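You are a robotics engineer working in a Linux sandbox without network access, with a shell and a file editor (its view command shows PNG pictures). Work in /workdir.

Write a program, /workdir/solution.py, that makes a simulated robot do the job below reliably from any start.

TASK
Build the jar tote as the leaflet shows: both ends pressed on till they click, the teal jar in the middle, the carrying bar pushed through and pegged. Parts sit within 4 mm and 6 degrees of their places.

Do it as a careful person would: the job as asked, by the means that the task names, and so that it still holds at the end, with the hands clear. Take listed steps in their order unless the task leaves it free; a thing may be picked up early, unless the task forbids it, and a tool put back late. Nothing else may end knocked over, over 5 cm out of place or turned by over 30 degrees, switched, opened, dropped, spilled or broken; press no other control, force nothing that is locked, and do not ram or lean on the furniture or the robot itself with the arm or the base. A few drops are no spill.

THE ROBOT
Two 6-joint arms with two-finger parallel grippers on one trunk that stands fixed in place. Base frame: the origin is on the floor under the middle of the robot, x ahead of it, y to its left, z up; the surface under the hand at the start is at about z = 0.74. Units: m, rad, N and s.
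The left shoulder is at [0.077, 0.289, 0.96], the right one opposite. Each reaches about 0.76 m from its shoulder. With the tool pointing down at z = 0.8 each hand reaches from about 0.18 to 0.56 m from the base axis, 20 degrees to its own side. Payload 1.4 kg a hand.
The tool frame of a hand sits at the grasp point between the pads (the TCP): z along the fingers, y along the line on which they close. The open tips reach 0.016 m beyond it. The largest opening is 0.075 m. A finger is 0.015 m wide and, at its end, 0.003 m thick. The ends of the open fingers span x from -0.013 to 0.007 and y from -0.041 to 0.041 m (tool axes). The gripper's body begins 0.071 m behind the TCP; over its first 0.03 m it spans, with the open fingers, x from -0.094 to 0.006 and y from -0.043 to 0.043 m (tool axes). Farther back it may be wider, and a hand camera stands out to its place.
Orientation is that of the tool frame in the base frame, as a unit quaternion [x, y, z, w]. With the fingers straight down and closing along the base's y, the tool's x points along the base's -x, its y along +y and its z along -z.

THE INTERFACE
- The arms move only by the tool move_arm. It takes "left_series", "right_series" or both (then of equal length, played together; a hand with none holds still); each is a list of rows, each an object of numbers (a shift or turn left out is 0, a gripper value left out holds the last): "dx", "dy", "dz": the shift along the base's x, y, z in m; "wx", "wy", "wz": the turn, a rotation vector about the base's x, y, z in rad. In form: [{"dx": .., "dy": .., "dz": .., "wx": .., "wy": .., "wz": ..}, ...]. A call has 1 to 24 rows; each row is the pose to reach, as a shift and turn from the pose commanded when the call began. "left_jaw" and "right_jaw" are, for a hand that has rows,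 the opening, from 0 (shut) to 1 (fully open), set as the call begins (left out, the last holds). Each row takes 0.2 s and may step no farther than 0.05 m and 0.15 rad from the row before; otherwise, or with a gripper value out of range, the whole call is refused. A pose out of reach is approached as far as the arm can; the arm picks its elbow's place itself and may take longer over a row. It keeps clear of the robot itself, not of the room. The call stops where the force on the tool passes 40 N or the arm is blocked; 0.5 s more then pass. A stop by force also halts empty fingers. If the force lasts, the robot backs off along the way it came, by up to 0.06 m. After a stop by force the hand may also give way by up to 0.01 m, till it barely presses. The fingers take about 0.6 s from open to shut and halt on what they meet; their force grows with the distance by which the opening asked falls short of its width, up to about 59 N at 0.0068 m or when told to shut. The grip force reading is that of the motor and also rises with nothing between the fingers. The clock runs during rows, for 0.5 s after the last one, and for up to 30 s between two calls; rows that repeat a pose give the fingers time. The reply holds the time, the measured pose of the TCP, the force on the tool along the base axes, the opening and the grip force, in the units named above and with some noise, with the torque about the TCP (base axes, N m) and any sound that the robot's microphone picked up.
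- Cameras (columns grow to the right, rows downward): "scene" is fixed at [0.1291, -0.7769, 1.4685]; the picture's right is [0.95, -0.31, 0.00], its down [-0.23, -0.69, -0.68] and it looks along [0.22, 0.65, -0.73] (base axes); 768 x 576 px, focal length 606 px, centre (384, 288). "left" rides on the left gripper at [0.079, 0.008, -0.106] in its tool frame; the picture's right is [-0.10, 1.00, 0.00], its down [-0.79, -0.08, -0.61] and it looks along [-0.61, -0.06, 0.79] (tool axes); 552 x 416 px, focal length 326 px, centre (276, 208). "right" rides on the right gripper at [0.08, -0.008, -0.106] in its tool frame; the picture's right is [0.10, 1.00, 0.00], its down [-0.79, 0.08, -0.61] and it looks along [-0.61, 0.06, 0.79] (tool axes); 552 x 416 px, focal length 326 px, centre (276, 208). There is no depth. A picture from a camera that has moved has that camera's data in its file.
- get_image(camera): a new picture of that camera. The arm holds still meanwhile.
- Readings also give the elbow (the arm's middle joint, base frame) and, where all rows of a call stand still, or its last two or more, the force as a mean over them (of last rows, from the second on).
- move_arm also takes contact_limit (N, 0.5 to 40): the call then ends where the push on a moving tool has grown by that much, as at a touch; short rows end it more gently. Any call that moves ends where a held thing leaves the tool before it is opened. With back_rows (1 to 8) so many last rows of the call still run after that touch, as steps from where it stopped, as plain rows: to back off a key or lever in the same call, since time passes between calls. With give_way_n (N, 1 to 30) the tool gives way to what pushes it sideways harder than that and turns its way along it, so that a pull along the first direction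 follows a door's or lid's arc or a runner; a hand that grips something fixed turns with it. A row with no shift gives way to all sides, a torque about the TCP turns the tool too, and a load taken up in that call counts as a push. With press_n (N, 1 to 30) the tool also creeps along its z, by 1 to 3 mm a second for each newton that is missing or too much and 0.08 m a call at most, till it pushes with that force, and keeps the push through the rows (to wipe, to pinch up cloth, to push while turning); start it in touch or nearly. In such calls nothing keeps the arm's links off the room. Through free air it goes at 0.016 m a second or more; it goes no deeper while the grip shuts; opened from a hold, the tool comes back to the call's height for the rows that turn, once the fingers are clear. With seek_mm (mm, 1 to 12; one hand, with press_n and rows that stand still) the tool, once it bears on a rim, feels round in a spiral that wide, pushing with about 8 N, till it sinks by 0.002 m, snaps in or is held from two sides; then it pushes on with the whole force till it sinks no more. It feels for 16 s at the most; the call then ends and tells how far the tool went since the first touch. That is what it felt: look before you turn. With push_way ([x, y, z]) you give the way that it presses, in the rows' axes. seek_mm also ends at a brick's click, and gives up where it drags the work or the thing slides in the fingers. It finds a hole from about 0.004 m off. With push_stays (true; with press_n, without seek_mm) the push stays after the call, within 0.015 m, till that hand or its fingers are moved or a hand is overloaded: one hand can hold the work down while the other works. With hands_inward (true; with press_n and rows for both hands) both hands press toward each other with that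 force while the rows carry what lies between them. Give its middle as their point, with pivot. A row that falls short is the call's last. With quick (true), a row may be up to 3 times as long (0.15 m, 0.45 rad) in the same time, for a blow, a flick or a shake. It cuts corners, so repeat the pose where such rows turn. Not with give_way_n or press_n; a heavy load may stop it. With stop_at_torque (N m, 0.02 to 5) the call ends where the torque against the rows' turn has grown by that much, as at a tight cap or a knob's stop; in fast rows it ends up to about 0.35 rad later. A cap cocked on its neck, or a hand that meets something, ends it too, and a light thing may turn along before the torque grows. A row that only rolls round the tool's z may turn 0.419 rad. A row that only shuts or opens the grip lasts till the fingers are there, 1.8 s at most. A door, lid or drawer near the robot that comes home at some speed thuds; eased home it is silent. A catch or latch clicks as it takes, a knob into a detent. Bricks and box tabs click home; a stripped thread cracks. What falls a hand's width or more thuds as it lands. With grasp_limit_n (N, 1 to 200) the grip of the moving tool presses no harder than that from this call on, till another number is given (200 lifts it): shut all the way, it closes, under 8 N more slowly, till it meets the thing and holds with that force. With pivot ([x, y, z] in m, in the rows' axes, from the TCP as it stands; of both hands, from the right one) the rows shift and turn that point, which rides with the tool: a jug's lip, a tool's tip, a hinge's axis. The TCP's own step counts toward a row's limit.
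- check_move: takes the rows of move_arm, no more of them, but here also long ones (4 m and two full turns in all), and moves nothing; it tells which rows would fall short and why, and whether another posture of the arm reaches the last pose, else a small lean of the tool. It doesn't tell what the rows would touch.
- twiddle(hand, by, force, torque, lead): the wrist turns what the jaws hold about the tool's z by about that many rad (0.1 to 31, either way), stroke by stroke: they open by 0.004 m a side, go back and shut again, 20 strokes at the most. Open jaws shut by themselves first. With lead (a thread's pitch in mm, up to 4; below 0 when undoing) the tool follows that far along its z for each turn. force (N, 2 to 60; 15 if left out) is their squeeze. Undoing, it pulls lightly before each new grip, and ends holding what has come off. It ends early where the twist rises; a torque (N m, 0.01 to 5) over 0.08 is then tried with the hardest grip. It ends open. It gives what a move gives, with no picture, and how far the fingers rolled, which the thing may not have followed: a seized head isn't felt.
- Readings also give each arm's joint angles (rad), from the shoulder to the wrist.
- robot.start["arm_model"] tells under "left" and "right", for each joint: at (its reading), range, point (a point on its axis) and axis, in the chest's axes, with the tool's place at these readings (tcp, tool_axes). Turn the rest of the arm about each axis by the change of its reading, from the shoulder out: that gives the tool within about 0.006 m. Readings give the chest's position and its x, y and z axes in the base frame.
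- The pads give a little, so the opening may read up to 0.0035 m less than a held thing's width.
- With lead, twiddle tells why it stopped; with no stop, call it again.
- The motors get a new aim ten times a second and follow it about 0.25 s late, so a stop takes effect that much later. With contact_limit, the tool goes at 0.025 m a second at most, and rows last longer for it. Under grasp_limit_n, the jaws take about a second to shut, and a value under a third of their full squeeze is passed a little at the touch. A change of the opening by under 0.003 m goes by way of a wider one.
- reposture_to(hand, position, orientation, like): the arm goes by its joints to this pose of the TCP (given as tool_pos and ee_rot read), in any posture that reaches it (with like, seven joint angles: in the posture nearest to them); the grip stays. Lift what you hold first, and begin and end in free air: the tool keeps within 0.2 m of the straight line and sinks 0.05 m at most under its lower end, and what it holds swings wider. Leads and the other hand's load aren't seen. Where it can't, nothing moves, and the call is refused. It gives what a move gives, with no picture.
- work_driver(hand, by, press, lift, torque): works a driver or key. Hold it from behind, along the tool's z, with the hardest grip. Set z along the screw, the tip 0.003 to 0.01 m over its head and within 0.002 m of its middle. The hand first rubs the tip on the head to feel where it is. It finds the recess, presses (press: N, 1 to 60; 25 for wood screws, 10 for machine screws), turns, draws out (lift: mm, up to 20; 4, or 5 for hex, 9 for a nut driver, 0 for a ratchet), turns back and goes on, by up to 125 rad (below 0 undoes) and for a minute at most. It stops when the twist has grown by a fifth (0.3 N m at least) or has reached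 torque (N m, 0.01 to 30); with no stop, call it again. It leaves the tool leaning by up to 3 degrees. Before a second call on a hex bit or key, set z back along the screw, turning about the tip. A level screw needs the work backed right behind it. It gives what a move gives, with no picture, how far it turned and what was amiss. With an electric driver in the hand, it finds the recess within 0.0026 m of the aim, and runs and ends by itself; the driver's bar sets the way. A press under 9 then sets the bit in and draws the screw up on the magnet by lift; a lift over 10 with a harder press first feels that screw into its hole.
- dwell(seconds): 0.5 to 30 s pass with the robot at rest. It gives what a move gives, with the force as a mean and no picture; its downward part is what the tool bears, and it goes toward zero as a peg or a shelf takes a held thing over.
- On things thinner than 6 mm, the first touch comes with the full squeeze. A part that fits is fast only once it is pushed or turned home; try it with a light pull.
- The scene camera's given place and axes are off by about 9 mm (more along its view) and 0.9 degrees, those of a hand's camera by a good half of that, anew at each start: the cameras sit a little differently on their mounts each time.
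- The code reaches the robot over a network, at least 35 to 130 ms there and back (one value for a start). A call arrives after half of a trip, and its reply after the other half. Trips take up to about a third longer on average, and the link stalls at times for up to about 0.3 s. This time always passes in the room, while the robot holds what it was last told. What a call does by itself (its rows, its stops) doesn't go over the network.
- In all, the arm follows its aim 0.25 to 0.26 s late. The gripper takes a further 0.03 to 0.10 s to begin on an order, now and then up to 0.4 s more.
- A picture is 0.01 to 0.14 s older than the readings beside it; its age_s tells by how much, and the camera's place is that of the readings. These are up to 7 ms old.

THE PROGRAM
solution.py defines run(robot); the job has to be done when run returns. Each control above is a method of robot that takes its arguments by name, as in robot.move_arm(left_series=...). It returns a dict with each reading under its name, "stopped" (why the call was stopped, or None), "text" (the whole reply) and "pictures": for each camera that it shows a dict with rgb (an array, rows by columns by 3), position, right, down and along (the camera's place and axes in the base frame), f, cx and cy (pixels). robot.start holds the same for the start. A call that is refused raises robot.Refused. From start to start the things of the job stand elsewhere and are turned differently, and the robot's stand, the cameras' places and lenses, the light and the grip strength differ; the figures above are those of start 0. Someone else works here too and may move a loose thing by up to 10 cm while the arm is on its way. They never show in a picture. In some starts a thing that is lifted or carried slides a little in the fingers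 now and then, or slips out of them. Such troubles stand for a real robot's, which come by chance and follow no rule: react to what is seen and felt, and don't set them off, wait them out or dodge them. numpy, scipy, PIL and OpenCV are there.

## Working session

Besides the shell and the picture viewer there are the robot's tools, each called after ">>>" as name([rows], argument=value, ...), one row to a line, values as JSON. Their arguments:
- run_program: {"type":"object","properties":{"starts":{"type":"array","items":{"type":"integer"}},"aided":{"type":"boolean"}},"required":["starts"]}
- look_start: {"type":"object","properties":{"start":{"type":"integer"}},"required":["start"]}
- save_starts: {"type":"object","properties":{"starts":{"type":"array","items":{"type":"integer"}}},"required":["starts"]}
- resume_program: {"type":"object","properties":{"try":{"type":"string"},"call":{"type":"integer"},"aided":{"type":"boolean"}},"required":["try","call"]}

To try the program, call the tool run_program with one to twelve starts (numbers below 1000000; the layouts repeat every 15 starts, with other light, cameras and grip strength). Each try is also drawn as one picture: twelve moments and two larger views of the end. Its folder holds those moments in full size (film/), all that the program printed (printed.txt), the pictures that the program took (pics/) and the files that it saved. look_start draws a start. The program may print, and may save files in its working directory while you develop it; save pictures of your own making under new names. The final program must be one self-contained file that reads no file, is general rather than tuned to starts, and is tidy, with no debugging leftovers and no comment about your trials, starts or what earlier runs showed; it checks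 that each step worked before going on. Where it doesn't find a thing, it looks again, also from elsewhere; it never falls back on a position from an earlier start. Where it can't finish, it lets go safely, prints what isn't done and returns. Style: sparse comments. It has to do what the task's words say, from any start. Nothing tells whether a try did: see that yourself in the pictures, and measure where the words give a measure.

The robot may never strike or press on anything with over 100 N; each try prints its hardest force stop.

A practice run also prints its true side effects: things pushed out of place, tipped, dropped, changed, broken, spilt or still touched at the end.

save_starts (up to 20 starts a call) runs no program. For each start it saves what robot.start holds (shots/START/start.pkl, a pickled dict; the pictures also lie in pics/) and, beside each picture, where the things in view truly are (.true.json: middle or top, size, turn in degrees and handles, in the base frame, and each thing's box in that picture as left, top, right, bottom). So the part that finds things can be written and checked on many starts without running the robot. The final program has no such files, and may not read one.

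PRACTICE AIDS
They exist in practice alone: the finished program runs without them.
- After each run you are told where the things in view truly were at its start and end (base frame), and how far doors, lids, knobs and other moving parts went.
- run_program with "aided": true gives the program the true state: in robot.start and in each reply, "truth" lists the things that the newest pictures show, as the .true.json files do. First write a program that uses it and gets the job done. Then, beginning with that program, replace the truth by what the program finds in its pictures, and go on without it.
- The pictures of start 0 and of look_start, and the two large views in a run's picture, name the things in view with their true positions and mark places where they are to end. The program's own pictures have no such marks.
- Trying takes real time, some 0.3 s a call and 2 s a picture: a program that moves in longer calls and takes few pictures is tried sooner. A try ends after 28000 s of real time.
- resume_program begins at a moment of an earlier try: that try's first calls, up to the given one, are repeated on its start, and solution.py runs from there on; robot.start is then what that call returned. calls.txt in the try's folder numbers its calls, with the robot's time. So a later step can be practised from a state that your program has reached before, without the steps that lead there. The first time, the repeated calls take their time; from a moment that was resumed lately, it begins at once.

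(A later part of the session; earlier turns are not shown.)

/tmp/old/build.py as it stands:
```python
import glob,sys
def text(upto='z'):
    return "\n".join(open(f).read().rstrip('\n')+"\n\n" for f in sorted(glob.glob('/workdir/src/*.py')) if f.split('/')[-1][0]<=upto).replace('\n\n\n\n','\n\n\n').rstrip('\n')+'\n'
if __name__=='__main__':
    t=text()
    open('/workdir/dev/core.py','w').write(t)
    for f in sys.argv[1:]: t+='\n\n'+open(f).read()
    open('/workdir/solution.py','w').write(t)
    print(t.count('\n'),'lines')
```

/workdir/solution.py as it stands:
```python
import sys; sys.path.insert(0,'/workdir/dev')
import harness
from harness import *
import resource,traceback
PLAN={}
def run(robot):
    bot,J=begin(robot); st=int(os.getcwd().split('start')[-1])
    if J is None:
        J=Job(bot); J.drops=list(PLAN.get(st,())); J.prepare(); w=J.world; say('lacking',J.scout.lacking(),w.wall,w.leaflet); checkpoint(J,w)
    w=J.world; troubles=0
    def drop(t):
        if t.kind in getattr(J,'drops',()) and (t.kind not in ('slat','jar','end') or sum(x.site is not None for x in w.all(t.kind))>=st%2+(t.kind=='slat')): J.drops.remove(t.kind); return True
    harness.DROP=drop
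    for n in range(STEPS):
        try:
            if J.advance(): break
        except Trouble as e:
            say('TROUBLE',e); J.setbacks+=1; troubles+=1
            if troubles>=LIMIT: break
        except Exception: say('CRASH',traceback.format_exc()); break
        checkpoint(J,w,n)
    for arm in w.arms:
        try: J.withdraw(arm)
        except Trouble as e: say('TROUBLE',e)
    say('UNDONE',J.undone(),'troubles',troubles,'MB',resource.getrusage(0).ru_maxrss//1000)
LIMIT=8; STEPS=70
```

View /workdir/dev/m1.png

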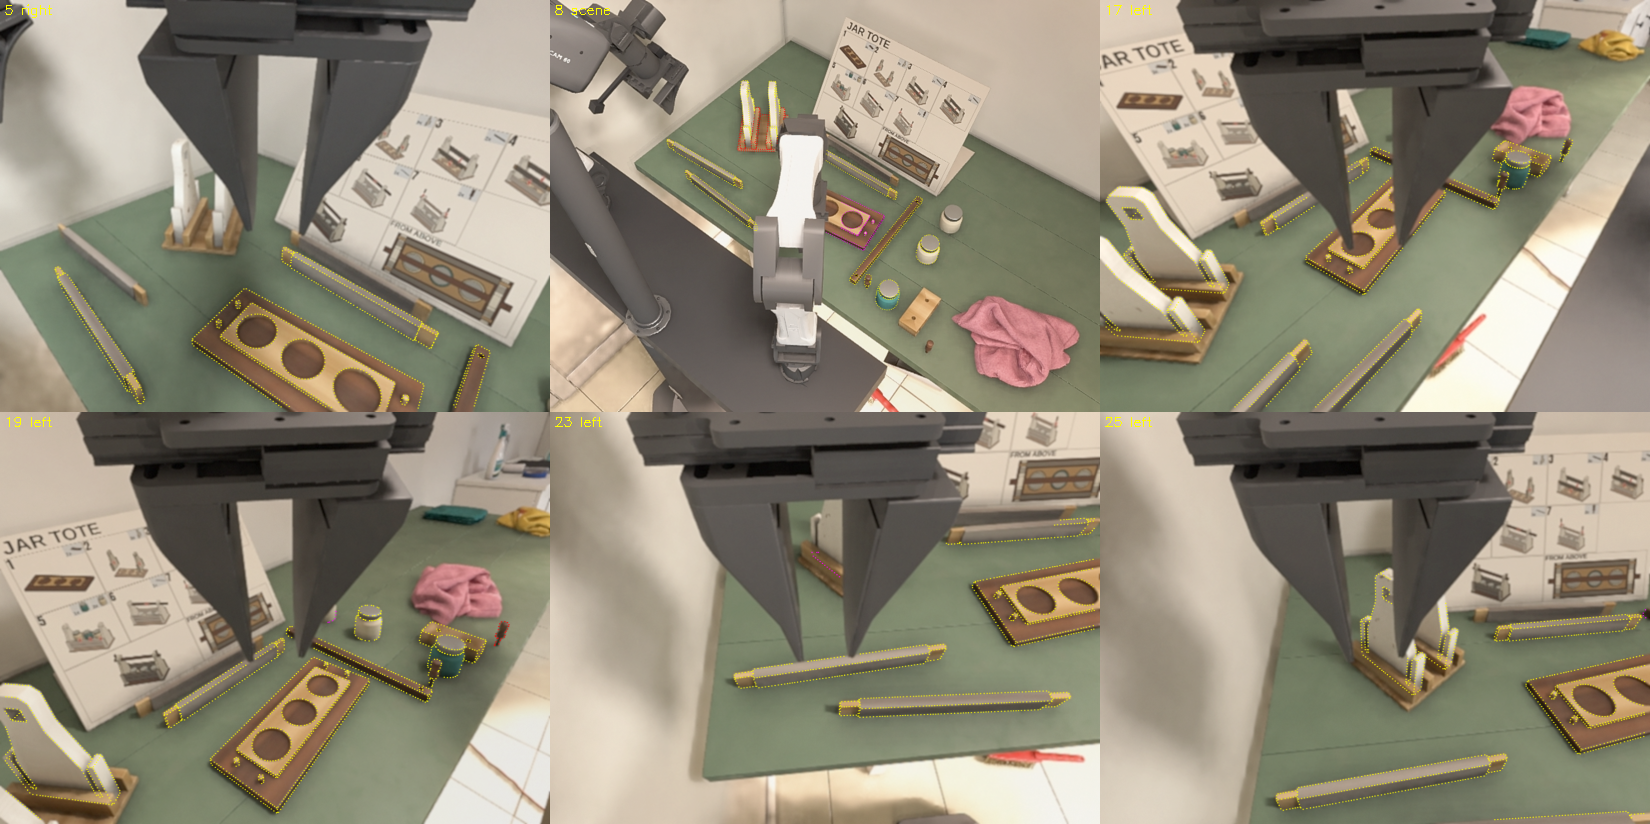

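```bash
cd /workdir; ls; ls src dev; wc -l src/*.py; cat dev/env.sh; cat dev/build.py; cat dev/sub.py
```

```text
dev
pics
runs
shots
solution.py
src
src_029
src_031
src_033
start0
dev:
G.json
__pycache__
a_small.py
ba.py
ba2.py
base0.py
build.py
cache
cal.py
cal0.pkl
cal13.pkl
col.pkl
col.py
col2.py
core.py
d1.py
d2.py
d3.py
d4.py
d5.py
d6.py
drv.py
dv.py
e1.py
e2.py
e3.py
ed1.py
ed10.py
ed11.py
ed12.py
ed13.py
ed2.py
ed3.py
ed4.py
ed5.py
ed6.py
ed7.py
ed8.py
ed9.py
env.sh
explib.py
feas.py
feas2.py
feas3.py
fing.py
fing2.py
fit0.pkl
fit0.py
fit1.pkl
footer.py
fr.py
fr2.py
fr3.py
harness.py
key.sh
kin0.py
looks.py
m1.png
m2.png
mont.py
o0.txt
o13.txt
plot.py
raw.py
rec.py
refit.py
replay.py
resume.txt
setg.py
shape0.py
show.py
startcams.pkl
stiff.py
sub.py
t1.py
t10.py
t11.py
t12.py
t13.py
t14.py
t15.py
t16.py
t17.py
t18.py
t2.py
t3.py
t4.py
t5.py
t6.py
t7.py
t8.py
t9.py
t_bar.py
t_bench.py
t_c.py
t_c2.py
t_h.py
t_h2.py
t_hole.py
t_hole2.py
t_low.py
t_miss.py
t_p.py
t_pass.py
t_path.py
t_q.py
t_route.py
t_self.py
t_self2.py
t_tone.py
tones.pkl
tri.py
truth.py
x_end.py
x_main.py
x_press.py
x_self.py
x_small.py
x_stroke.py
x_survey.py
zoom.py

src:
__pycache__
a_math.py
b_chain.py
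c_shapes.py
d_view.py
e_arm.py
f_world.py
g_find.py
h_grasp.py
i_skill.py
j_job.py
   116 src/a_math.py
    84 src/b_chain.py
   245 src/c_shapes.py
   318 src/d_view.py
   321 src/e_arm.py
   430 src/f_world.py
   240 src/g_find.py
   321 src/h_grasp.py
   303 src/i_skill.py
   199 src/j_job.py
  2577 total
export OMP_NUM_THREADS=1 OPENBLAS_NUM_THREADS=1 MALLOC_MMAP_THRESHOLD_=1000000000 MALLOC_TRIM_THRESHOLD_=2000000000
export PYTHONPATH=/workdir/dev:$PYTHONPATH
"build.py: dev core; build.py final: self-contained solution.py without the dev-only statements"
import glob,sys,ast
def text():
    return "\n".join(open(f).read().rstrip('\n')+"\n\n" for f in sorted(glob.glob('/workdir/src/*.py'))).replace('\n\n\n\n','\n\n\n').rstrip('\n')+'\n'
def strip(t):
    lines=t.split('\n'); kill=set()
    for n in ast.walk(ast.parse(t)):
        dev=isinstance(n,ast.Expr) and isinstance(n.value,ast.Call) and ast.unparse(n.value.func) in ('trace','self.tell')
        dev|=isinstance(n,ast.Assign) and ast.unparse(n.targets[0])=='thing.score'
        if dev: kill|=set(range(n.lineno-1,n.end_lineno))
        if isinstance(n,ast.FunctionDef) and n.name in ('trace','tell'): kill|=set(range(n.lineno-1,n.end_lineno+(2 if n.name=='trace' else 1)))
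    out='\n'.join(l.rstrip() for i,l in enumerate(lines) if i not in kill); ast.parse(out); return out
if __name__=='__main__':
    t=text()
    open('/workdir/dev/core.py','w').write(t)
    if sys.argv[1:]:
        t=strip(t)+'\n\n'+open('/workdir/dev/footer.py').read(); open('/workdir/solution.py','w').write(t)
    else: open('/workdir/solution.py','w').write(open('/workdir/dev/x_main.py').read())
    print(t.count('\n'),'lines')
def sub(f,a,b):
    f=f if f.startswith('/') else '/workdir/src/'+f
    s=open(f).read(); assert s.count(a)==1,(f,s.count(a),a); open(f,'w').write(s.replace(a,b))
def between(f,a,b,new):
    f=f if f.startswith('/') else '/workdir/src/'+f
    s=open(f).read(); assert s.count(a)==1,(f,s.count(a),a); i=s.index(a); j=s.index(b,i+1) if b else len(s); open(f,'w').write(s[:i]+new+s[j:])
```

```bash
cd /workdir/src; cat f_world.py
```

```text
# ---------------------------------------------------------------- the room: looking and moving in it

STOCK = {"floor": 1, "stand": 1, "end": 2, "slat": 4, "bar": 1, "block": 1, "teal jar": 1, "jar": 2, "peg": 2}
FAR = 0.04
PLATFORM = Shape().box(-200, 160, -460, 460, 0, 132, BLACK).done(0.1)
POLE = Shape().lathe([(42, 0), (42, 900)], BLACK, -40, 0, 12).done(0.3)
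LEAFLET = Shape().loft([[(0, y, 0), (200, y, 275), (300, y, 0)] for y in (-330, 330)], WHITE).done(0.1)
WALL = Shape().box(-500, 1000, 0, 300, 0, 900, WHITE).done(0.3)
CLEAR_SIGHT = unit((-0.32, 0, 1))


def trace(*a):
    pass


def sound(found):
    return found.count >= 10 and found.support > 0.5 and found.support + found.colour > 1.0


def unsure(spread, points, way):
    """The largest standard deviation that a spread of twists gives any of the points; along the way it counts less."""
    levers = (np.eye(3) - 0.7 * np.outer(way, way)) @ np.array([np.c_[np.eye(3), -skew(point)] for point in points])
    return np.sqrt(np.linalg.eigvalsh(levers @ spread @ levers.transpose(0, 2, 1)).max())


def holes_agree(view, T, blockers):
    """Votes on whether a bar's holes run as the pose T has them; its outline is the same a quarter turn on."""
    votes = 0
    for face, tip in itertools.product((EZ, -EZ, EY, -EY), (-EX, EX)):
        X = carry(T, np.outer(np.r_[108:124:4, 128:137] * MM, tip) + 0.0079 * face)
        pixels = -unit(X[-5]) @ T[:3, :3] @ face * 0.007 * view.f / X[-5, 2]
        if pixels > 3 and view.sees(X, blockers).all():
            shades = view.sample(view.tones, view.project(X))[:, 2]
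            holed = abs(shades[4:] - np.median(shades[:4])).max() > 0.6
            votes += 1 if holed == bool(face[2]) else -1
    return votes


class World:
    def __init__(self, robot):
        self.robot, self.belief, self.rng = robot, Belief(), np.random.default_rng(1)
        self.arms = [Arm(robot, hand, self.belief) for hand in HANDS]
        self.scene = Camera("scene", robot.start["pictures"]["scene"])
        self.belief.join(self.scene, doubt((7, 7, 12), 0.8))
        self.things = []
        # Until the table's edges have been seen, the wall and the leaflet count as close by.
        self.wall, self.leaflet = 0.44, (0.6, -0.07)
        self.green = np.zeros(GRID.shape[:2], bool)

    def other(self, arm):
        return self.arms[arm is self.arms[0]]

    def add(self, kind, place, sigma):
        thing = Thing(kind, SHAPES[kind], place)
        self.belief.join(thing, sigma)
        self.things.append(thing)
        return thing

    def forget(self, thing):
        self.things.remove(thing)
        self.belief.leave(thing)

    def lose(self, thing):
        """A thing is not where it was. One that carries others is kept, but may be anywhere near."""
        if self.riders(thing):
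            self.belief.loosen(thing.slot, doubt((40, 40, 0.15), (0.05, 0.05, 12)), keep=0)
            thing.hits = 0
            for each in [thing] + self.riders(thing):
                each.misses = 0
        else:
            self.forget(thing)

    def seat(self, thing, site):
        """A seat holds a part more exactly than pictures show it, except in the ways that it leaves free."""
        usual = doubt(1.5, 1.5)
        share = site.snug ** 2 / (site.snug ** 2 + usual ** 2)
        middle = pose(thing.shape.middle)
        thing.site, thing.place = site, stepped(site.goal @ middle, share * site.offset(thing)) @ inv(middle)
        self.belief.loosen(thing.slot, usual * np.sqrt(share), keep=0)

    def tow_pegs(self):
        """Pegs go along with the bar that they stand in."""
        for bar, peg in itertools.product(self.all("bar"), self.all("peg")):
            if bar.site and peg.site:
                peg.place[0, 3] = carry(inv(peg.parent.pose()), bar.middle())[0] + peg.site.goal[0, 3]

    def all(self, kind):
        return [thing for thing in self.things if thing.kind == kind]

    def riders(self, thing, apart=()):
        """The parts that sit in a thing, and those that sit in them."""
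        direct = [part for part in self.things if part.parent is thing and part not in apart]
        return direct + [rider for part in direct for rider in self.riders(part, apart)]

    def robot_parts(self, camera, eye):
        """The solids and balls of the robot as a camera at the pose eye has them."""
        solids, balls, back = [], [], inv(eye)
        for arm in self.arms:
            own = arm is camera.parent
            tool = inv(camera.place) if own else back @ arm.pose()
            solids += [(fingers(round(arm.opening / MM)), tool, MM), (PALM, tool, 2 * MM)]
            if not own:
                balls.append(arm.balls(arm.joints()[None], arm.opening)[0, :ARM_BALLS + 9])
        balls = np.concatenate(balls)
        return solids, np.c_[carry(back, balls[:, :3]), balls[:, 3]]

    def stage(self, thing, eye, parts, apart=()):
        """A thing with its riders as a camera at the pose eye has it: its shape, its pose and what may hide it."""
        back, members = inv(eye), [thing] + self.riders(thing, apart)
        whole = Cluster([(each.shape, inv(thing.pose()) @ each.pose()) for each in members]) if members[1:] else thing.shape
        solids = parts[0] + [(other.shape, back @ other.pose(), 0.7 * MM) for other in self.things if other not in members]
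        centres = np.array([carry(T, shape.middle) for shape, T, _ in solids + [(whole, back @ thing.pose(), 0)]])
        radii = np.array([shape.radius for shape, _, _ in solids] + [whole.radius + 0.02])
        cones = np.arcsin(np.minimum(radii / norm(centres), 1)) + np.pi * (radii > norm(centres))
        angles = np.arccos(np.clip(unit(centres) @ unit(centres[-1]), -1, 1))
        near = (angles < cones + cones[-1]) & (norm(centres) - radii < norm(centres[-1]) + radii[-1])
        return whole, back @ thing.pose(), ([solid for solid, keep in zip(solids, near) if keep], parts[1])

    def picture(self, camera):
        picture = self.robot.get_image(camera=camera.name)["pictures"][camera.name]
        if camera.parent is not None:
            camera.parent.note(camera_pose(picture) @ inv(camera.given))
        view = View(picture, camera.table)
        view.covered = view.silhouette(*self.robot_parts(camera, camera.pose()))
        return view

    def slack(self, thing):
        """How far a thing may have gone unnoticed, along its parent's axes; one column a way."""
        if thing.parent is None:
            ways = doubt((8, 8, 5 * thing.askew), (5 * thing.askew, 5 * thing.askew, 6))
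        elif thing.parent in self.arms:
            ways = doubt((5, 0.3, 5), (0.5, 6, 0.5))
        elif thing.kind == "end":
            return np.array([[0.0855, 0, 0, 0, 1, 0]]).T * 3 * DEG
        elif thing.site is not None and thing.site.name == "bar":
            ways = doubt(0.5, 0.2)
        else:
            ways = doubt(3, 3)
        lengthwise = {"slat": 0.015, "bar": 0.025}.get(thing.kind, 0) * (1 if thing.site is None else 0.25)
        return np.c_[np.diag(ways), np.r_[lengthwise * thing.place[:3, 0], 0, 0, 0]]

    def vagueness(self, thing, camera, point=None):
        """How unsure it is, across the line of sight, where a camera has a point that goes with a thing."""
        X = carry(inv(camera.pose()), thing.middle() if point is None else point)
        across = skew(unit(X)) @ np.c_[np.eye(3), -skew(X)]
        return np.sqrt(np.trace(across @ self.belief.spread(thing, camera) @ across.T))

    def sight(self, view, camera, thing, focus):
        """Looks for one thing where it is expected. None if it is out of sight, else whether it is there."""
        eye = camera.pose()
        shape, expected, blockers = self.stage(thing, eye, self.robot_parts(camera, eye), focus)
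        spread = self.belief.spread(thing, camera)
        if self.vagueness(thing, camera) > 0.008:
            if STOCK[thing.kind] > 1 and self.vagueness(self.all("floor")[0], camera, thing.middle()) > 0.008:
                return None
            found = max((view.find(shape, expected, spread, blockers, self.rng) for _ in range(3)),
                        key=lambda found: found.support * (found.count > 20))
            share = found.count / view.whole(shape, found.pose)
            if found.support < 0.7 or (share < 0.4 and not (thing in focus and found.support > 0.85 and found.count > 50)):
                return None if share < 0.6 else False
        else:
            found = view.find(shape, expected, spread, blockers, self.rng)
        if found.count < 14:
            return None
        plain = found.count > min(100, 0.3 * view.whole(shape, found.pose))
        if plain and (thing in focus or found.support < 0.7):
            own = thing.parent is not None and thing.parent is camera.parent
            least = 0.8 if thing.parent in self.arms and not own else 0.68
            for scale in (1,) if sound(found) else (1, 1, 2, 3) if own else (1, 1, 1):
                slack = scale * adjoint(inv(eye)) @ thing.sway() @ self.slack(thing)
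                wide = view.find(shape, expected, spread + slack @ slack.T, blockers, self.rng)
                gain = (wide.support - 0.6) * min(wide.count, found.count) - (found.support - 0.6) * found.count
                if sound(wide) and wide.support > least and gain > max(7, 0.06 * found.count) and wide.count > 0.6 * found.count:
                    trace('   wide', thing.kind, '%.2f %d -> %.2f %d' % (found.support, found.count, wide.support, wide.count), gap(found.pose, wide.pose))
                    self.belief.loosen(thing.slot, scale * self.slack(thing))
                    found = wide
                    break
        thing.score = found[3:]
        if not sound(found):
            return False if plain else None
        self.belief.loosen(thing.slot, self.slack(thing)[:, :6] / 120)
        self.accept(thing, camera, found)
        thing.clearest = max(thing.clearest, found.support)
        if thing.kind == "bar" and thing.site is None:
            thing.holes = np.clip(thing.holes + holes_agree(view, found.pose, blockers), -4, 4)
        return True

    def accept(self, thing, camera, found):
        """Learns from a sighting, allowing for the shape itself being a little unsure."""
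        frame = adjoint(found.pose @ pose(thing.shape.middle))
        sigma = 0.12 * MM * np.r_[np.ones(3), np.ones(3) / thing.shape.radius]
        share = np.linalg.inv(np.eye(6) + found.information @ (frame * sigma ** 2) @ frame.T)
        self.belief.learn(thing, camera, found.pose, share @ found.information, share @ found.pull)

    def check(self, view, camera, things, focus=()):
        """Corrects the belief by a picture, the things that show most first; returns those that it confirms."""
        eye, seen, sizes = camera.pose(), [], {}
        parts = self.robot_parts(camera, eye)
        for thing in things:
            riding = thing.parent in self.things and thing not in focus
            if not riding and view.frames(carry(inv(eye) @ thing.pose(), thing.shape.probes)).sum() + len(self.riders(thing)) > 0:
                sizes[thing] = len(view.outline(*self.stage(thing, eye, parts, focus), 8).points)
        for thing in sorted(filter(sizes.get, sizes), key=sizes.get, reverse=True):
            there = self.sight(view, camera, thing, focus)
            if there:
                thing.hits, thing.misses = thing.hits + 1, 0
                seen.append(thing)
            elif there is not None:
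                thing.misses += 1
        return seen

    def look(self, camera, *focus):
        near = [thing for thing in self.things if any(
            norm(thing.middle() - other.middle()) < 0.1 + thing.shape.radius for other in focus)]
        return self.check(self.picture(camera), camera, near, focus)

    def see_fingers(self, arm, view):
        """The fingers in their own camera's picture tell how it sits on the hand."""
        shape = fingers(round(arm.opening / MM))
        spread = self.belief.spread(arm, arm.camera)
        found = view.find(shape, inv(arm.camera.place), spread, ([], np.zeros((0, 4))), self.rng)
        if found.support > 0.6:
            self.belief.learn(arm, arm.camera, found.pose, found.information / 2, found.pull / 2)

    def aimed(self, arm, eyes, targets, rolls):
        """Tool poses that put a hand's camera at the eyes, with the targets clear of the fingers."""
        sight = unit(targets - eyes)
        side = unit(np.cross(EZ, sight))
        side = side * np.cos(rolls)[:, None] + np.cross(sight, side) * np.sin(rolls)[:, None]
        T = np.tile(np.eye(4), (len(eyes), 1, 1))
        T[:, :3, :3] = np.dstack([np.cross(side, sight), side, sight]) @ np.array([np.cross(EY, CLEAR_SIGHT), EY, CLEAR_SIGHT])
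        T[:, :3, 3] = eyes - T[:, :3, :3] @ arm.camera.place[:3, 3]
        return T

    def bare(self, points):
        """Whether points lie over the part of the table that has been seen to be free of strange things."""
        columns, rows = np.moveaxis(np.round((points - GRID[0, 0]) / 0.01).astype(int)[..., :2], -1, 0)
        inner = cv2.erode(cv2.dilate(self.green.astype(np.uint8), np.ones((3, 3))), np.ones((7, 7)), borderValue=0)
        return inner[np.clip(rows, 0, len(inner) - 1), np.clip(columns, 0, inner.shape[1] - 1)] > 0

    def intruding(self, balls):
        """How far balls dip toward the rest of the table, where anything may lie."""
        strange = ~self.bare(balls[..., :3]) & (balls[..., 0] > 0.27)
        return (np.maximum(TABLE + 0.07 - balls[..., 2] + balls[..., 3], 0) * strange).max(-1)

    def spare(self, points, radius, skip, moved=None):
        """The distance from each ball to the things and the furniture."""
        solids = [(thing.shape, (moved or {}).get(thing, thing.pose())) for thing in self.things if thing not in skip]
        solids += [(PLATFORM, pose(TABLE * EZ)), (POLE, pose(TABLE * EZ)), (WALL, pose((0, self.wall, TABLE))),
                   (LEAFLET, pose((*self.leaflet, TABLE)))]
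        room = np.full(len(points), FAR)
        for shape, T in solids:
            near = np.nonzero(points[:, 2] - radius < carry(T, shape.corners)[:, 2].max() + FAR)[0]
            local = carry(inv(T), points[near])
            box = norm(np.maximum(np.maximum(shape.low - local, local - shape.high), 0))
            close = box - radius[near] < room[near]
            if close.any():
                near, box = near[close], box[close]
                apart = shape.apart(local[close])
                room[near] = np.minimum(room[near], np.where(box > 0, np.maximum(apart, box), apart) - radius[near])
        return room

    def clearance(self, arm, q, opening, skip=(), load=None, lofty=False, moved=None):
        """The least distance from an arm and its load to all else, for each row of joint angles."""
        balls = arm.balls(q, opening)
        balls[:, :ARM_BALLS, 3] += 0.008
        hand, upper = balls[:, ARM_BALLS:ARM_BALLS + 28, None], balls[:, None, :4]
        limits = [2 * (norm(hand[..., :3] - upper[..., :3]) - hand[..., 3] - upper[..., 3] - 0.004).min((1, 2))]
        limits += [norm((q - posture) * LEVERS) - 0.02 for posture in arm.shunned]
        if load is not None:
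            tools = arm.tool(q) @ load.place
            probes = load.shape.probes @ tools[:, :3, :3].transpose(0, 2, 1) + tools[:, None, :3, 3]
            limits.append((norm(probes[:, :, None] - balls[:, None, :12, :3]) - balls[:, None, :12, 3]).min((1, 2)) + 0.01)
            balls = np.concatenate([balls, np.dstack([probes, np.zeros(probes.shape[:2])])], 1)
        points, radius = balls[..., :3].reshape(-1, 3), balls[..., 3].ravel()
        height = points[:, 2] - radius - TABLE
        room = np.minimum(0.28 * height if lofty else height + 0.003, self.spare(points, radius, [arm.held, *skip], moved))
        other = self.other(arm)
        theirs = other.balls((moved or {}).get(other, other.joints())[None], other.opening)[0]
        for group in np.split(theirs, [6, 12, ARM_BALLS + 5]):
            centre = group[:, :3].mean(0)
            near = np.nonzero(norm(points - centre) - radius < (norm(group[:, :3] - centre) + group[:, 3]).max() + FAR)[0]
            apart = (cdist(points[near], group[:, :3]) - group[:, 3]).min(1)
            room[near] = np.minimum(room[near], apart - radius[near] - 0.012)
        return np.min([room.reshape(len(q), -1).min(1)] + limits, 0)

    def stations(self, arm, ends):
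        """Joint angles to travel by: raised and drawn-back copies of the ends, and poses all over the table."""
        base, poses = arm.chain.points[0], []
        for T in arm.tool(ends):
            inward = unit((base - T[:3, 3]) * (1, 1, 0))
            poses += [shifted(T, up * EZ + back * inward) for up in (0.03, 0.055, 0.08, 0.13, 0.2) for back in (0, 0.04, 0.1)]
            poses += [shifted(T, -back * T[:3, 2]) for back in (0.04, 0.1)]
            poses += [stepped(T, self.rng.normal(size=6) * doubt(40, 12) + np.r_[0.07 * EZ, 0, 0, 0]) for _ in range(12)]
        for _ in range(90):
            turn, out, high, lean, spin = self.rng.uniform((-1.3, 0.2, 0.93, 0, -2), (1.3, 0.45, 1.15, 1.1, 2))
            R = rot(EZ * turn) @ rot(-EY * lean) @ rot(EZ * spin) @ arm.chain.home[:3, :3]
            poses.append(pose((base[0] + out * np.cos(turn), base[1] + out * np.sin(turn), high), R))
        for T in arm.tool(np.linspace(*ends, 42)[1:-1]):
            poses.append(shifted(T, self.rng.uniform((-0.1, -0.1, 0), (0.06, 0.1, 0.12))))
        q = arm.solve(np.array(poses))
        q = np.r_[q, ends[0] + np.array([[1, 0, 0, 0, 0, 0], [0, 0, 0, 0, 0, 1], [1, 0, 0, 0, 0, 1]]) * (ends[1] - ends[0])]
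        return q[arm.room(q) > 0.04]

    def exposure(self, arm, q):
        """The cost of holding a load high up, or near the table's edge, at each row of joint angles."""
        if arm.held is None:
            return np.zeros(len(q))
        places = arm.tool(q) @ arm.held.place
        points = arm.held.shape.probes @ places[:, :3, :3].transpose(0, 2, 1) + places[:, None, :3, 3]
        return 3 * np.maximum(points[..., 2].min(1) - TABLE - 0.1, 0) + 2 * np.maximum(0.33 - points[..., 0].mean(1), 0)

    def route(self, arm, goal, opening):
        """Joint angles to pass on the way to the goal; the margin asked for grows away from both ends."""
        ends = np.array([arm.joints(), goal])

        def spare(q):
            return self.clearance(arm, q, opening, load=arm.held, lofty=True)

        def clear(q, margin):
            allowed = (least + 5 * margin * cdist(q * LEVERS, ends * LEVERS)).min(1)
            return spare(q) >= np.minimum(margin, allowed)

        def snag(a, b, margin):
            q = np.linspace(a, b, int(norm((b - a) * LEVERS) / 0.012) + 3)[1:-1]
            for some in np.split(q[np.argsort(np.arange(len(q)) % 4, kind="stable")], [(len(q) + 3) // 4]):
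                tight = some[~clear(some, margin)] if len(some) else some
                if len(tight):
                    return tight[len(tight) // 2]
            return None

        least = np.minimum(spare(ends), 0.02) - 0.0025
        if snag(*ends, 0.025) is None:
            return ends
        for margin in (0.025, 0.016, 0.016, 0.009, 0.009):
            nodes = self.stations(arm, ends)
            nodes = np.r_[ends, nodes[clear(nodes, margin)]]
            lengths, known = cdist(nodes * LEVERS, nodes * LEVERS), set()
            cost = lengths + 0.06 + np.maximum.outer(*2 * [self.exposure(arm, nodes)]) * (0.5 + 3 * lengths)
            for _ in range(150):
                before = dijkstra(cost, indices=1, return_predecessors=True)[1]
                if before[0] < 0:
                    break
                way = [0]
                while way[-1] != 1:
                    way.append(before[way[-1]])
                for a, b in zip(way, way[1:]):
                    tight = None if (a, b) in known else snag(nodes[a], nodes[b], margin)
                    if tight is not None:
                        # Other legs that pass close by are likely to be blocked as well.
                        far = norm((nodes - tight) * LEVERS)
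                        foot = (far[:, None] ** 2 - far ** 2 + lengths ** 2) / (2 * lengths + 1e-9)
                        past = far[:, None] ** 2 - foot ** 2 + (foot - np.clip(foot, 0, lengths)) ** 2
                        cost += 0.15 * np.exp(-past / 0.035 ** 2) * (cost > 0)
                        cost[a, b] = cost[b, a] = 0
                        break
                    known.add((a, b))
                else:
                    return nodes[way]
        return None

    def go(self, arm, goal, jaw=None):
        """Takes an arm through free air to the joint angles; the other one makes way if it must."""
        if arm.room(goal) < 0:
            raise Trouble(f"out of the {arm.hand} arm's reach")
        opening = arm.opening if jaw is None else jaw
        way = self.route(arm, goal, opening)
        if way is None and abs(self.other(arm).joints() - self.other(arm).rest).max() > 0.1:
            self.park(self.other(arm))
            way = self.route(arm, goal, opening)
        if way is None:
            raise Trouble(f"no way for the {arm.hand} arm")
        arm.follow(way, jaw)

    def park(self, arm):
        if abs(arm.joints() - arm.rest).max() > 0.1 and not (arm.held and arm.held.site):
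            way = self.route(arm, arm.rest, arm.opening)
            if way is None:
                raise Trouble(f"the {arm.hand} arm is hemmed in")
            arm.follow(way)

    def telling(self, camera, eye, thing, apart):
        """The information on a thing's twist about the base origin that a picture from eye would give."""
        parts, lens = self.robot_parts(camera, eye), camera.lens
        shape, T, blockers = self.stage(thing, eye, parts, apart)
        outline = lens.outline(shape, T, blockers)
        if outline.rim.sum() < 20:
            return np.zeros((6, 6))
        # A dark rim does not show against dark things behind it.
        dark = [(other.shape, inv(eye) @ other.pose(), 0) for other in self.all("floor") + self.all("bar") if other is not thing]
        shows = (outline.paint != DARK) | ~outline.rim
        beyond = 3 * (carry(T, outline.points) + np.pad(outline.normal, ((0, 0), (0, 1))) * MM)
        shows[~shows] = lens.sees(beyond[~shows], (parts[0] + dark, parts[1]))
        back = adjoint(inv(eye))
        return back.T @ lens.evidence(outline, T, shows)[0] @ back * shows.mean()

    def watch(self, watcher, thing, base, points, way, sweep, nearest=0.1):
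        """Takes a free hand's camera to where it best tells how a thing lies to a base, clear of the other's sweep."""
        arm, rng, count = self.other(watcher), self.rng, 3000
        turn, rise, far, roll = rng.uniform((-np.pi, 0.1, 0.11, -2.5), (np.pi, 1.2, 0.33, 2.5), (count, 4)).T
        targets = rng.dirichlet(np.ones(len(points)), count) @ points
        eyes = targets + far[:, None] * np.c_[np.cos(turn) * np.cos(rise), np.sin(turn) * np.cos(rise), np.sin(rise)]
        q = watcher.solve(self.aimed(watcher, eyes, targets + rng.normal(size=(count, 3)) * 0.12 * far[:, None], roll))
        q = q[(watcher.room(q) > 0.08) & (cdist(eyes, points).min(1) > nearest)][:400]
        for joints in sweep:
            if len(q):
                q = q[self.clearance(watcher, q, watcher.opening, lofty=True, moved={arm: joints}) > 0.018]
        H = self.belief.sway(thing) - self.belief.sway(base)
        around = adjoint(pose(points.mean(0)))
        spread = H @ self.belief.P @ H.T + (around * doubt(0.6, 0.2) ** 2) @ around.T
        loose = np.linalg.inv((around * doubt(3, 0.5) ** 2) @ around.T)
        scores = []
        for T in watcher.tool(q[:50]):
            held, fixed = (self.telling(watcher.camera, T @ watcher.camera.place, each, [thing]) for each in (thing, base))
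            between = held @ np.linalg.solve(held + fixed + loose, fixed + loose)
            scores.append(unsure(np.linalg.solve(np.eye(6) + spread @ between, spread), points, way))
        trace('watch', len(q), np.sort(scores)[:4] / MM)
        for best in np.argsort(scores)[:3]:
            route = self.route(watcher, q[best], watcher.opening)
            if route is not None:
                watcher.follow(route)
                return watcher.camera
        return None

    def examine(self, watcher, thing, *others):
        """Looks at a thing, and at others that show, from where it is best seen."""
        floor, = self.all("floor")
        points = carry(thing.pose(), thing.shape.probes[:2])
        self.watch(watcher, thing, floor, points, 0 * EZ, [self.other(watcher).joints()], 0.17)
        return thing in self.look(watcher.camera, thing, floor, *others)
```

```bash
cd /workdir/src; cat g_find.py
```

```text
# ---------------------------------------------------------------- finding the things

ROUND = ("jar", "teal jar", "peg")
HOLDERS = {"end": "stand", "peg": "block"}
# How each kind may lie on the table; the first way is the upright one.
RESTS = {kind: [np.eye(4)] for kind in SHAPES}
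RESTS["end"].append(pose((-0.085, 0, 0.008), rot(EY * np.pi / 2)))
RESTS["slat"].append(pose((0, 0.014, 0.006), rot(EX * np.pi / 2)))
RESTS["bar"] = [pose(0.008 * EZ), pose(0.008 * EZ, rot(EX * np.pi / 2))]
RESTS["jar"] += [pose((-0.03, 0, 0.025), rot(EY * np.pi / 2)), pose(0.06 * EZ, rot(EY * np.pi))]
RESTS["teal jar"] = RESTS["jar"]
RESTS["peg"] += [pose((-0.026, 0, 0.007), rot(EY * np.pi / 2)), pose(0.0522 * EZ, rot(EY * np.pi))]
WORK_AREA = np.array([(0.17, -0.62), (0.7, 0.52)])
# Shoulder, elbow and wrist for looking at the near, middle and far part of the table.
GAZES = np.array([(-0.11, 0.3, -0.14), (-0.12, 0.14, -0.22), (0.02, -0.04, -0.34)])


def overlap(a, b):
    if norm(a.middle() - b.middle()) > a.shape.radius + b.shape.radius:
        return False
    if {a.kind, b.kind} == {"peg", "block"} and abs(a.pose()[2, 3] - b.pose()[2, 3]) > 0.004:
        return False
    return any((second.shape.distance(carry(inv(second.pose()) @ first.pose(), first.shape.dots[:200])) < -0.002).any()
               or norm(first.middle() - second.middle()) < 0.008 for first, second in ((a, b), (b, a)))


def leeway(kind, place, askew):
    """How far from a guess a thing may lie, one column a way; askew is 0 for one that lies flat, and up to 1."""
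    ways = np.diag(doubt((35, 35, 0.15 + 20 * askew), (0.05 + 14 * askew, 0.05 + 14 * askew, 14)))
    if kind in ROUND:
        ways[3:] -= np.outer(place[:3, 2], place[:3, 2]) @ ways[3:]
    return ways


def lowest(shape, T):
    return carry(T, shape.corners)[:, 2].min()


def levelled(thing):
    """The nearest pose in which a thing rests flat on the table."""
    T = thing.pose()
    up = T[2, :3]
    faces = [EZ * np.sign(up[2]), unit(up * (1, 1, 0))] if thing.kind in ROUND else np.diag(np.sign(up))
    T = turned(T, np.cross(T[:3, :3] @ max(faces, key=up.dot), EZ), thing.middle())
    return shifted(T, (TABLE - lowest(thing.shape, T)) * EZ)


class Scout:
    """Finds the things that the world lacks, and how far the free table reaches."""

    def __init__(self, world):
        self.world, self.mirages, self.area = world, [], WORK_AREA.copy()

    def lacking(self):
        return [kind for kind, count in STOCK.items() if len(self.world.all(kind)) < count]

    def seeds(self, view, eye, known):
        """The pixels over the work area that show none of the known things."""
        u = np.dstack(np.meshgrid(*(np.arange(0, n, 4) for n in view.size))).reshape(-1, 2)
        rays = view.rays(u) @ eye[:3, :3].T
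        spots = eye[:2, 3] + rays[:, :2] * (TABLE + 0.02 - eye[2, 3]) / np.minimum(rays[:, 2:], -1e-3)
        area = ((spots > self.area[0]) & (spots < self.area[1])).all(1).reshape(view.size[::-1] // 4)
        known = view.silhouette([(thing.shape, inv(eye) @ thing.pose(), 0) for thing in known])
        return cv2.resize(area.astype(np.uint8), tuple(view.size)) * (1 - view.covered) * (1 - known)

    def guesses(self, view, eye, kind, effort):
        """Where a thing may be: upright; with some effort also lying; with more also leaning on other things."""
        world, shape = self.world, SHAPES[kind]
        rests = RESTS[kind][:1 + effort]
        if effort > 1 and kind in GRASPS:
            tilts = [pose(R=rot(world.rng.normal(size=3) * (0.15, 0.25 * (effort - 1) ** 1.5, 0))) @ rest
                     for rest in rests[:2] + 2 * rests[:2][-1:]]
            rests = rests + [shifted(T, (world.rng.uniform(0, 0.025) - lowest(shape, T)) * EZ) for T in tilts]
        bare = self.seeds(view, eye, world.things)
        anywhere = self.seeds(view, eye, world.all(kind)) if effort > 1 else bare
        return [place for i, rest in enumerate(rests) for place in
                view.guesses(shape, rest, eye, anywhere if i > 3 else bare, world.rng)[:STOCK.get(kind, 1) + 3]]

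    def candidates(self, view, camera, kind, effort):
        """Sightings of new things of a kind, the best first; each with its merit, its guess and how askew it may be."""
        world, shape, eye = self.world, SHAPES[kind], camera.pose()
        parts, found, sway = world.robot_parts(camera, eye), [], world.belief.spread(None, camera)
        places = [(holder.pose() @ pose(seat), True) for holder in world.all(HOLDERS.get(kind)) for seat in SEATS[kind]]
        for place, sunk in places + [(place, False) for place in self.guesses(view, eye, kind, effort)]:
            trial = Thing(kind, shape, place)
            leaning = kind in GRASPS and not sunk and (effort > 1 or (effort and self.crowded(trial)))
            if self.taken(trial, world.all(kind) if leaning else world.things):
                continue
            blockers, fits = world.stage(trial, eye, parts)[2], []
            for askew in range(1 + leaning):
                own = adjoint(inv(eye)) @ trial.sway() @ leeway(kind, place, askew) * (0.05 if sunk else 1)
                start = fits[0].pose if fits and fits[0].support > 0.7 else inv(eye) @ place
                fits.append(view.find(shape, start, own @ own.T + sway, blockers, world.rng, within=3 + 3 * askew))
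            fit, askew = (fits[-1], 1) if fits[-1].support > fits[0].support + 0.04 else (fits[0], 0.25 * leaning)
            trial.place, share = eye @ fit.pose, fit.count / view.whole(shape, fit.pose) + 0.3 * sunk
            merit = min(fit.support - 0.78, (share - 0.75) / 2)
            if share > 0.55 and fit.count > 50:
                merit = max(merit, fit.support - 0.92)
            merit -= 0.1 * any(norm(trial.middle() - spot) < 0.025 for name, spot in self.mirages if name == kind)
            absurd = leaning and (lowest(shape, trial.place) < TABLE - 0.015 or (kind == "peg" and self.in_tote(trial)))
            if (merit > -0.15 and fit.count >= 15 and fit.colour > 0.35 and not absurd
                    and self.surroundings(view, eye, trial, blockers) > (0.6 if leaning else 0.3)):
                found.append((merit, fit, place, askew))
        return sorted(found, key=lambda each: -each[1].support - 0.3 * each[1].colour - 0.2 * each[0])

    def crowded(self, trial):
        return self.world.spare(carry(trial.pose(), trial.shape.probes), np.zeros(48), [trial]).min() < 0.02

    def taken(self, trial, things):
        return any(thing.shape.radius > 0.6 * trial.shape.radius and overlap(trial, thing) for thing in things)

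    def in_tote(self, thing):
        floor, = self.world.all("floor")
        return (abs(carry(inv(floor.pose()) @ thing.pose(), thing.shape.probes)[:, :2]) < (0.13, 0.055)).all(1).any()

    def surroundings(self, view, eye, trial, blockers):
        """How well the table shows round a thing's foot, as it does not round one drawn on the leaflet."""
        ring = carry(trial.pose(), trial.shape.probes) + circle(0.012, 0, sides=48)
        X = carry(inv(eye), ring * (1, 1, 0) + TABLE * EZ)
        X = X[view.sees(X, (blockers[0] + [(trial.shape, inv(eye) @ trial.pose(), MM)], blockers[1]))]
        return 1 if len(X) < 8 else likeness(view.sample(view.tones, view.project(X)), GREEN).mean()

    def discover(self, view, camera, kind, effort, ease):
        world = self.world
        for merit, sighting, place, askew in self.candidates(view, camera, kind, effort):
            trial = Thing(kind, SHAPES[kind], camera.pose() @ sighting.pose)
            if merit < -ease * (2.5 if askew == 0.25 else 1) or len(world.all(kind)) == STOCK.get(kind) or self.taken(trial, world.things):
                continue
            for smaller in [thing for thing in world.things if overlap(trial, thing) and thing.parent is None]:
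                world.forget(smaller)
            thing = world.add(kind, place, leeway(kind, place, askew))
            thing.askew = askew > 0
            world.accept(thing, camera, sighting)
            trace('found', kind, thing.middle(), thing.pose()[2, :3], '%.2f %.2f %d merit %.2f' % (*sighting[3:], merit), askew)
            if kind == "full stand":
                return self.unpack(thing)

    def verify(self, thing):
        """Looks at a thing from close by, and from other sides till it is clear how it lies, or that it is not there."""
        world, seen = self.world, 0
        floor, = world.all("floor")
        free = [arm for arm in world.arms if arm.held is None]
        watcher = min(free, key=lambda arm: norm(arm.chain.points[0] - thing.middle()))
        world.park(world.other(watcher))
        for _ in range(3):
            seen += world.examine(watcher, thing)
            vague = unsure(world.belief.spread(thing, floor), carry(inv(floor.pose()) @ thing.pose(), thing.shape.probes[:2]), 0 * EZ)
            if thing.misses > seen or (seen > thing.askew and vague < 0.003 and thing.clearest > 0.75):
                break
        trace('verified', thing.kind, seen, thing.misses, vague / MM, thing.middle(), thing.pose()[2, :3])
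        if thing.misses > seen or not seen or thing.clearest < 0.75:
            self.mirages.append((thing.kind, thing.middle()))
            return world.lose(thing)
        thing.hits += 1
        if thing.askew:
            self.level(thing)

    def level(self, thing):
        """A thing that is seen to lie nearly flat on the table does so exactly."""
        flat_pose, probes = levelled(thing), thing.shape.probes
        off = (carry(thing.pose(), probes) - carry(flat_pose, probes))[:, 2]
        if off.max() < 0.004 or not self.crowded(thing):
            there = adjoint(pose(-thing.middle()))
            information = there.T @ np.diag(np.array([0, 0, 1, 1, 1, 0]) / doubt(0.2, 0.1) ** 2) @ there
            self.world.belief.learn(thing, None, flat_pose, information)
            thing.askew = False

    def unpack(self, stand):
        stand.kind, stand.shape = "stand", SHAPES["stand"]
        for seat in SEATS["end"]:
            end = self.world.add("end", pose(seat), doubt((1, 3, 0.3), (0.1, 1, 0.5)))
            end.parent = stand
            self.world.belief.attach(end, None)

    def scan(self, camera, effort=0):
        world, ease = self.world, 0.04 * min(max(effort - 1, 0), 1)
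        view = world.picture(camera)
        world.check(view, camera, world.things, world.all("slat") + world.all("bar"))
        for thing in [thing for thing in world.things if thing.parent is None and thing.misses > min(thing.hits, 2)]:
            world.lose(thing)
        if not world.all("floor"):
            self.discover(view, camera, "floor", 0, ease)
        if not world.all("floor") or world.vagueness(world.all("floor")[0], camera) > 0.008:
            return view
        if not world.all("stand") and not world.all("end"):
            self.discover(view, camera, "full stand", 0, ease + 0.08)
        for kind in self.lacking():
            if effort or kind not in ("stand", "end"):
                self.discover(view, camera, kind, effort, ease)
        if camera.parent is not None:
            X = carry(inv(camera.pose()), GRID)
            world.green |= view.frames(X) & (view.sample(view.paint_map(GREEN, 4), view.project(X) / 2) > 0.6)
        return view

    def bounds(self):
        """Puts the wall where the table's green ends on the left, and the leaflet where it ends ahead."""
        world, x, y = self.world, GRID[0, :, 0], GRID[:, 0, 1]
        for thing in world.things:
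            world.green |= thing.shape.distance(carry(inv(thing.pose()), GRID.reshape(-1, 3))).reshape(len(y), -1) < 0.03
        world.wall = np.median(np.where(world.green, y[:, None], 0).max(0)[(x > 0.25) & (x < 0.5)]) + 0.01
        self.area[1, 1] = world.wall
        middle = (y > -0.5) & (y < 0.3)
        bands = np.lib.stride_tricks.sliding_window_view(np.where(world.green, x, 0).max(1)[middle], 40)
        first = np.sort(bands, 1)[:, -12:].mean(1).argmin()
        world.leaflet = np.percentile(bands[first], 60) + 0.005, y[middle][first + 20]

    def viewpoints(self, first, stray):
        """Takes the free hands' cameras over the table, and yields one at each stop."""
        world = self.world
        for arm in (first, world.other(first)):
            turns = (0.6, -0.25) if arm.hand == "right" else (-0.7, 0.0)
            for turn, gazes in zip(turns, (GAZES[[1, 2, 0]], GAZES) if arm.held is None else ()):
                world.park(world.other(arm))
                for gaze in gazes:
                    aside = world.rng.uniform(-stray, stray, 6) * (0.25, 0.05, 0, 0, 0.15, 0.5)
                    world.go(arm, np.r_[turn, gaze, 0, 0] + aside, jaw=0.02)
                    yield arm.camera
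                if turn > 0.5:
                    yield world.scene

    def survey(self):
        for camera in self.viewpoints(self.world.arms[1], 0):
            self.scan(camera)
        self.bounds()

    def search(self, first, rounds):
        """Looks from ever new places till each thing is known and has been seen again."""
        world = self.world
        for again in range(rounds):
            for camera in self.viewpoints(first, 1):
                self.scan(camera, 1 + again)
                self.verify_new()
                if not self.lacking() and all(thing.hits for thing in world.things):
                    return

    def verify_new(self):
        world = self.world
        for thing in [thing for thing in world.things if not thing.hits and thing.kind in GRASPS]:
            if thing in world.things and thing.parent is None and any(floor.hits for floor in world.all("floor")):
                self.verify(thing)
```

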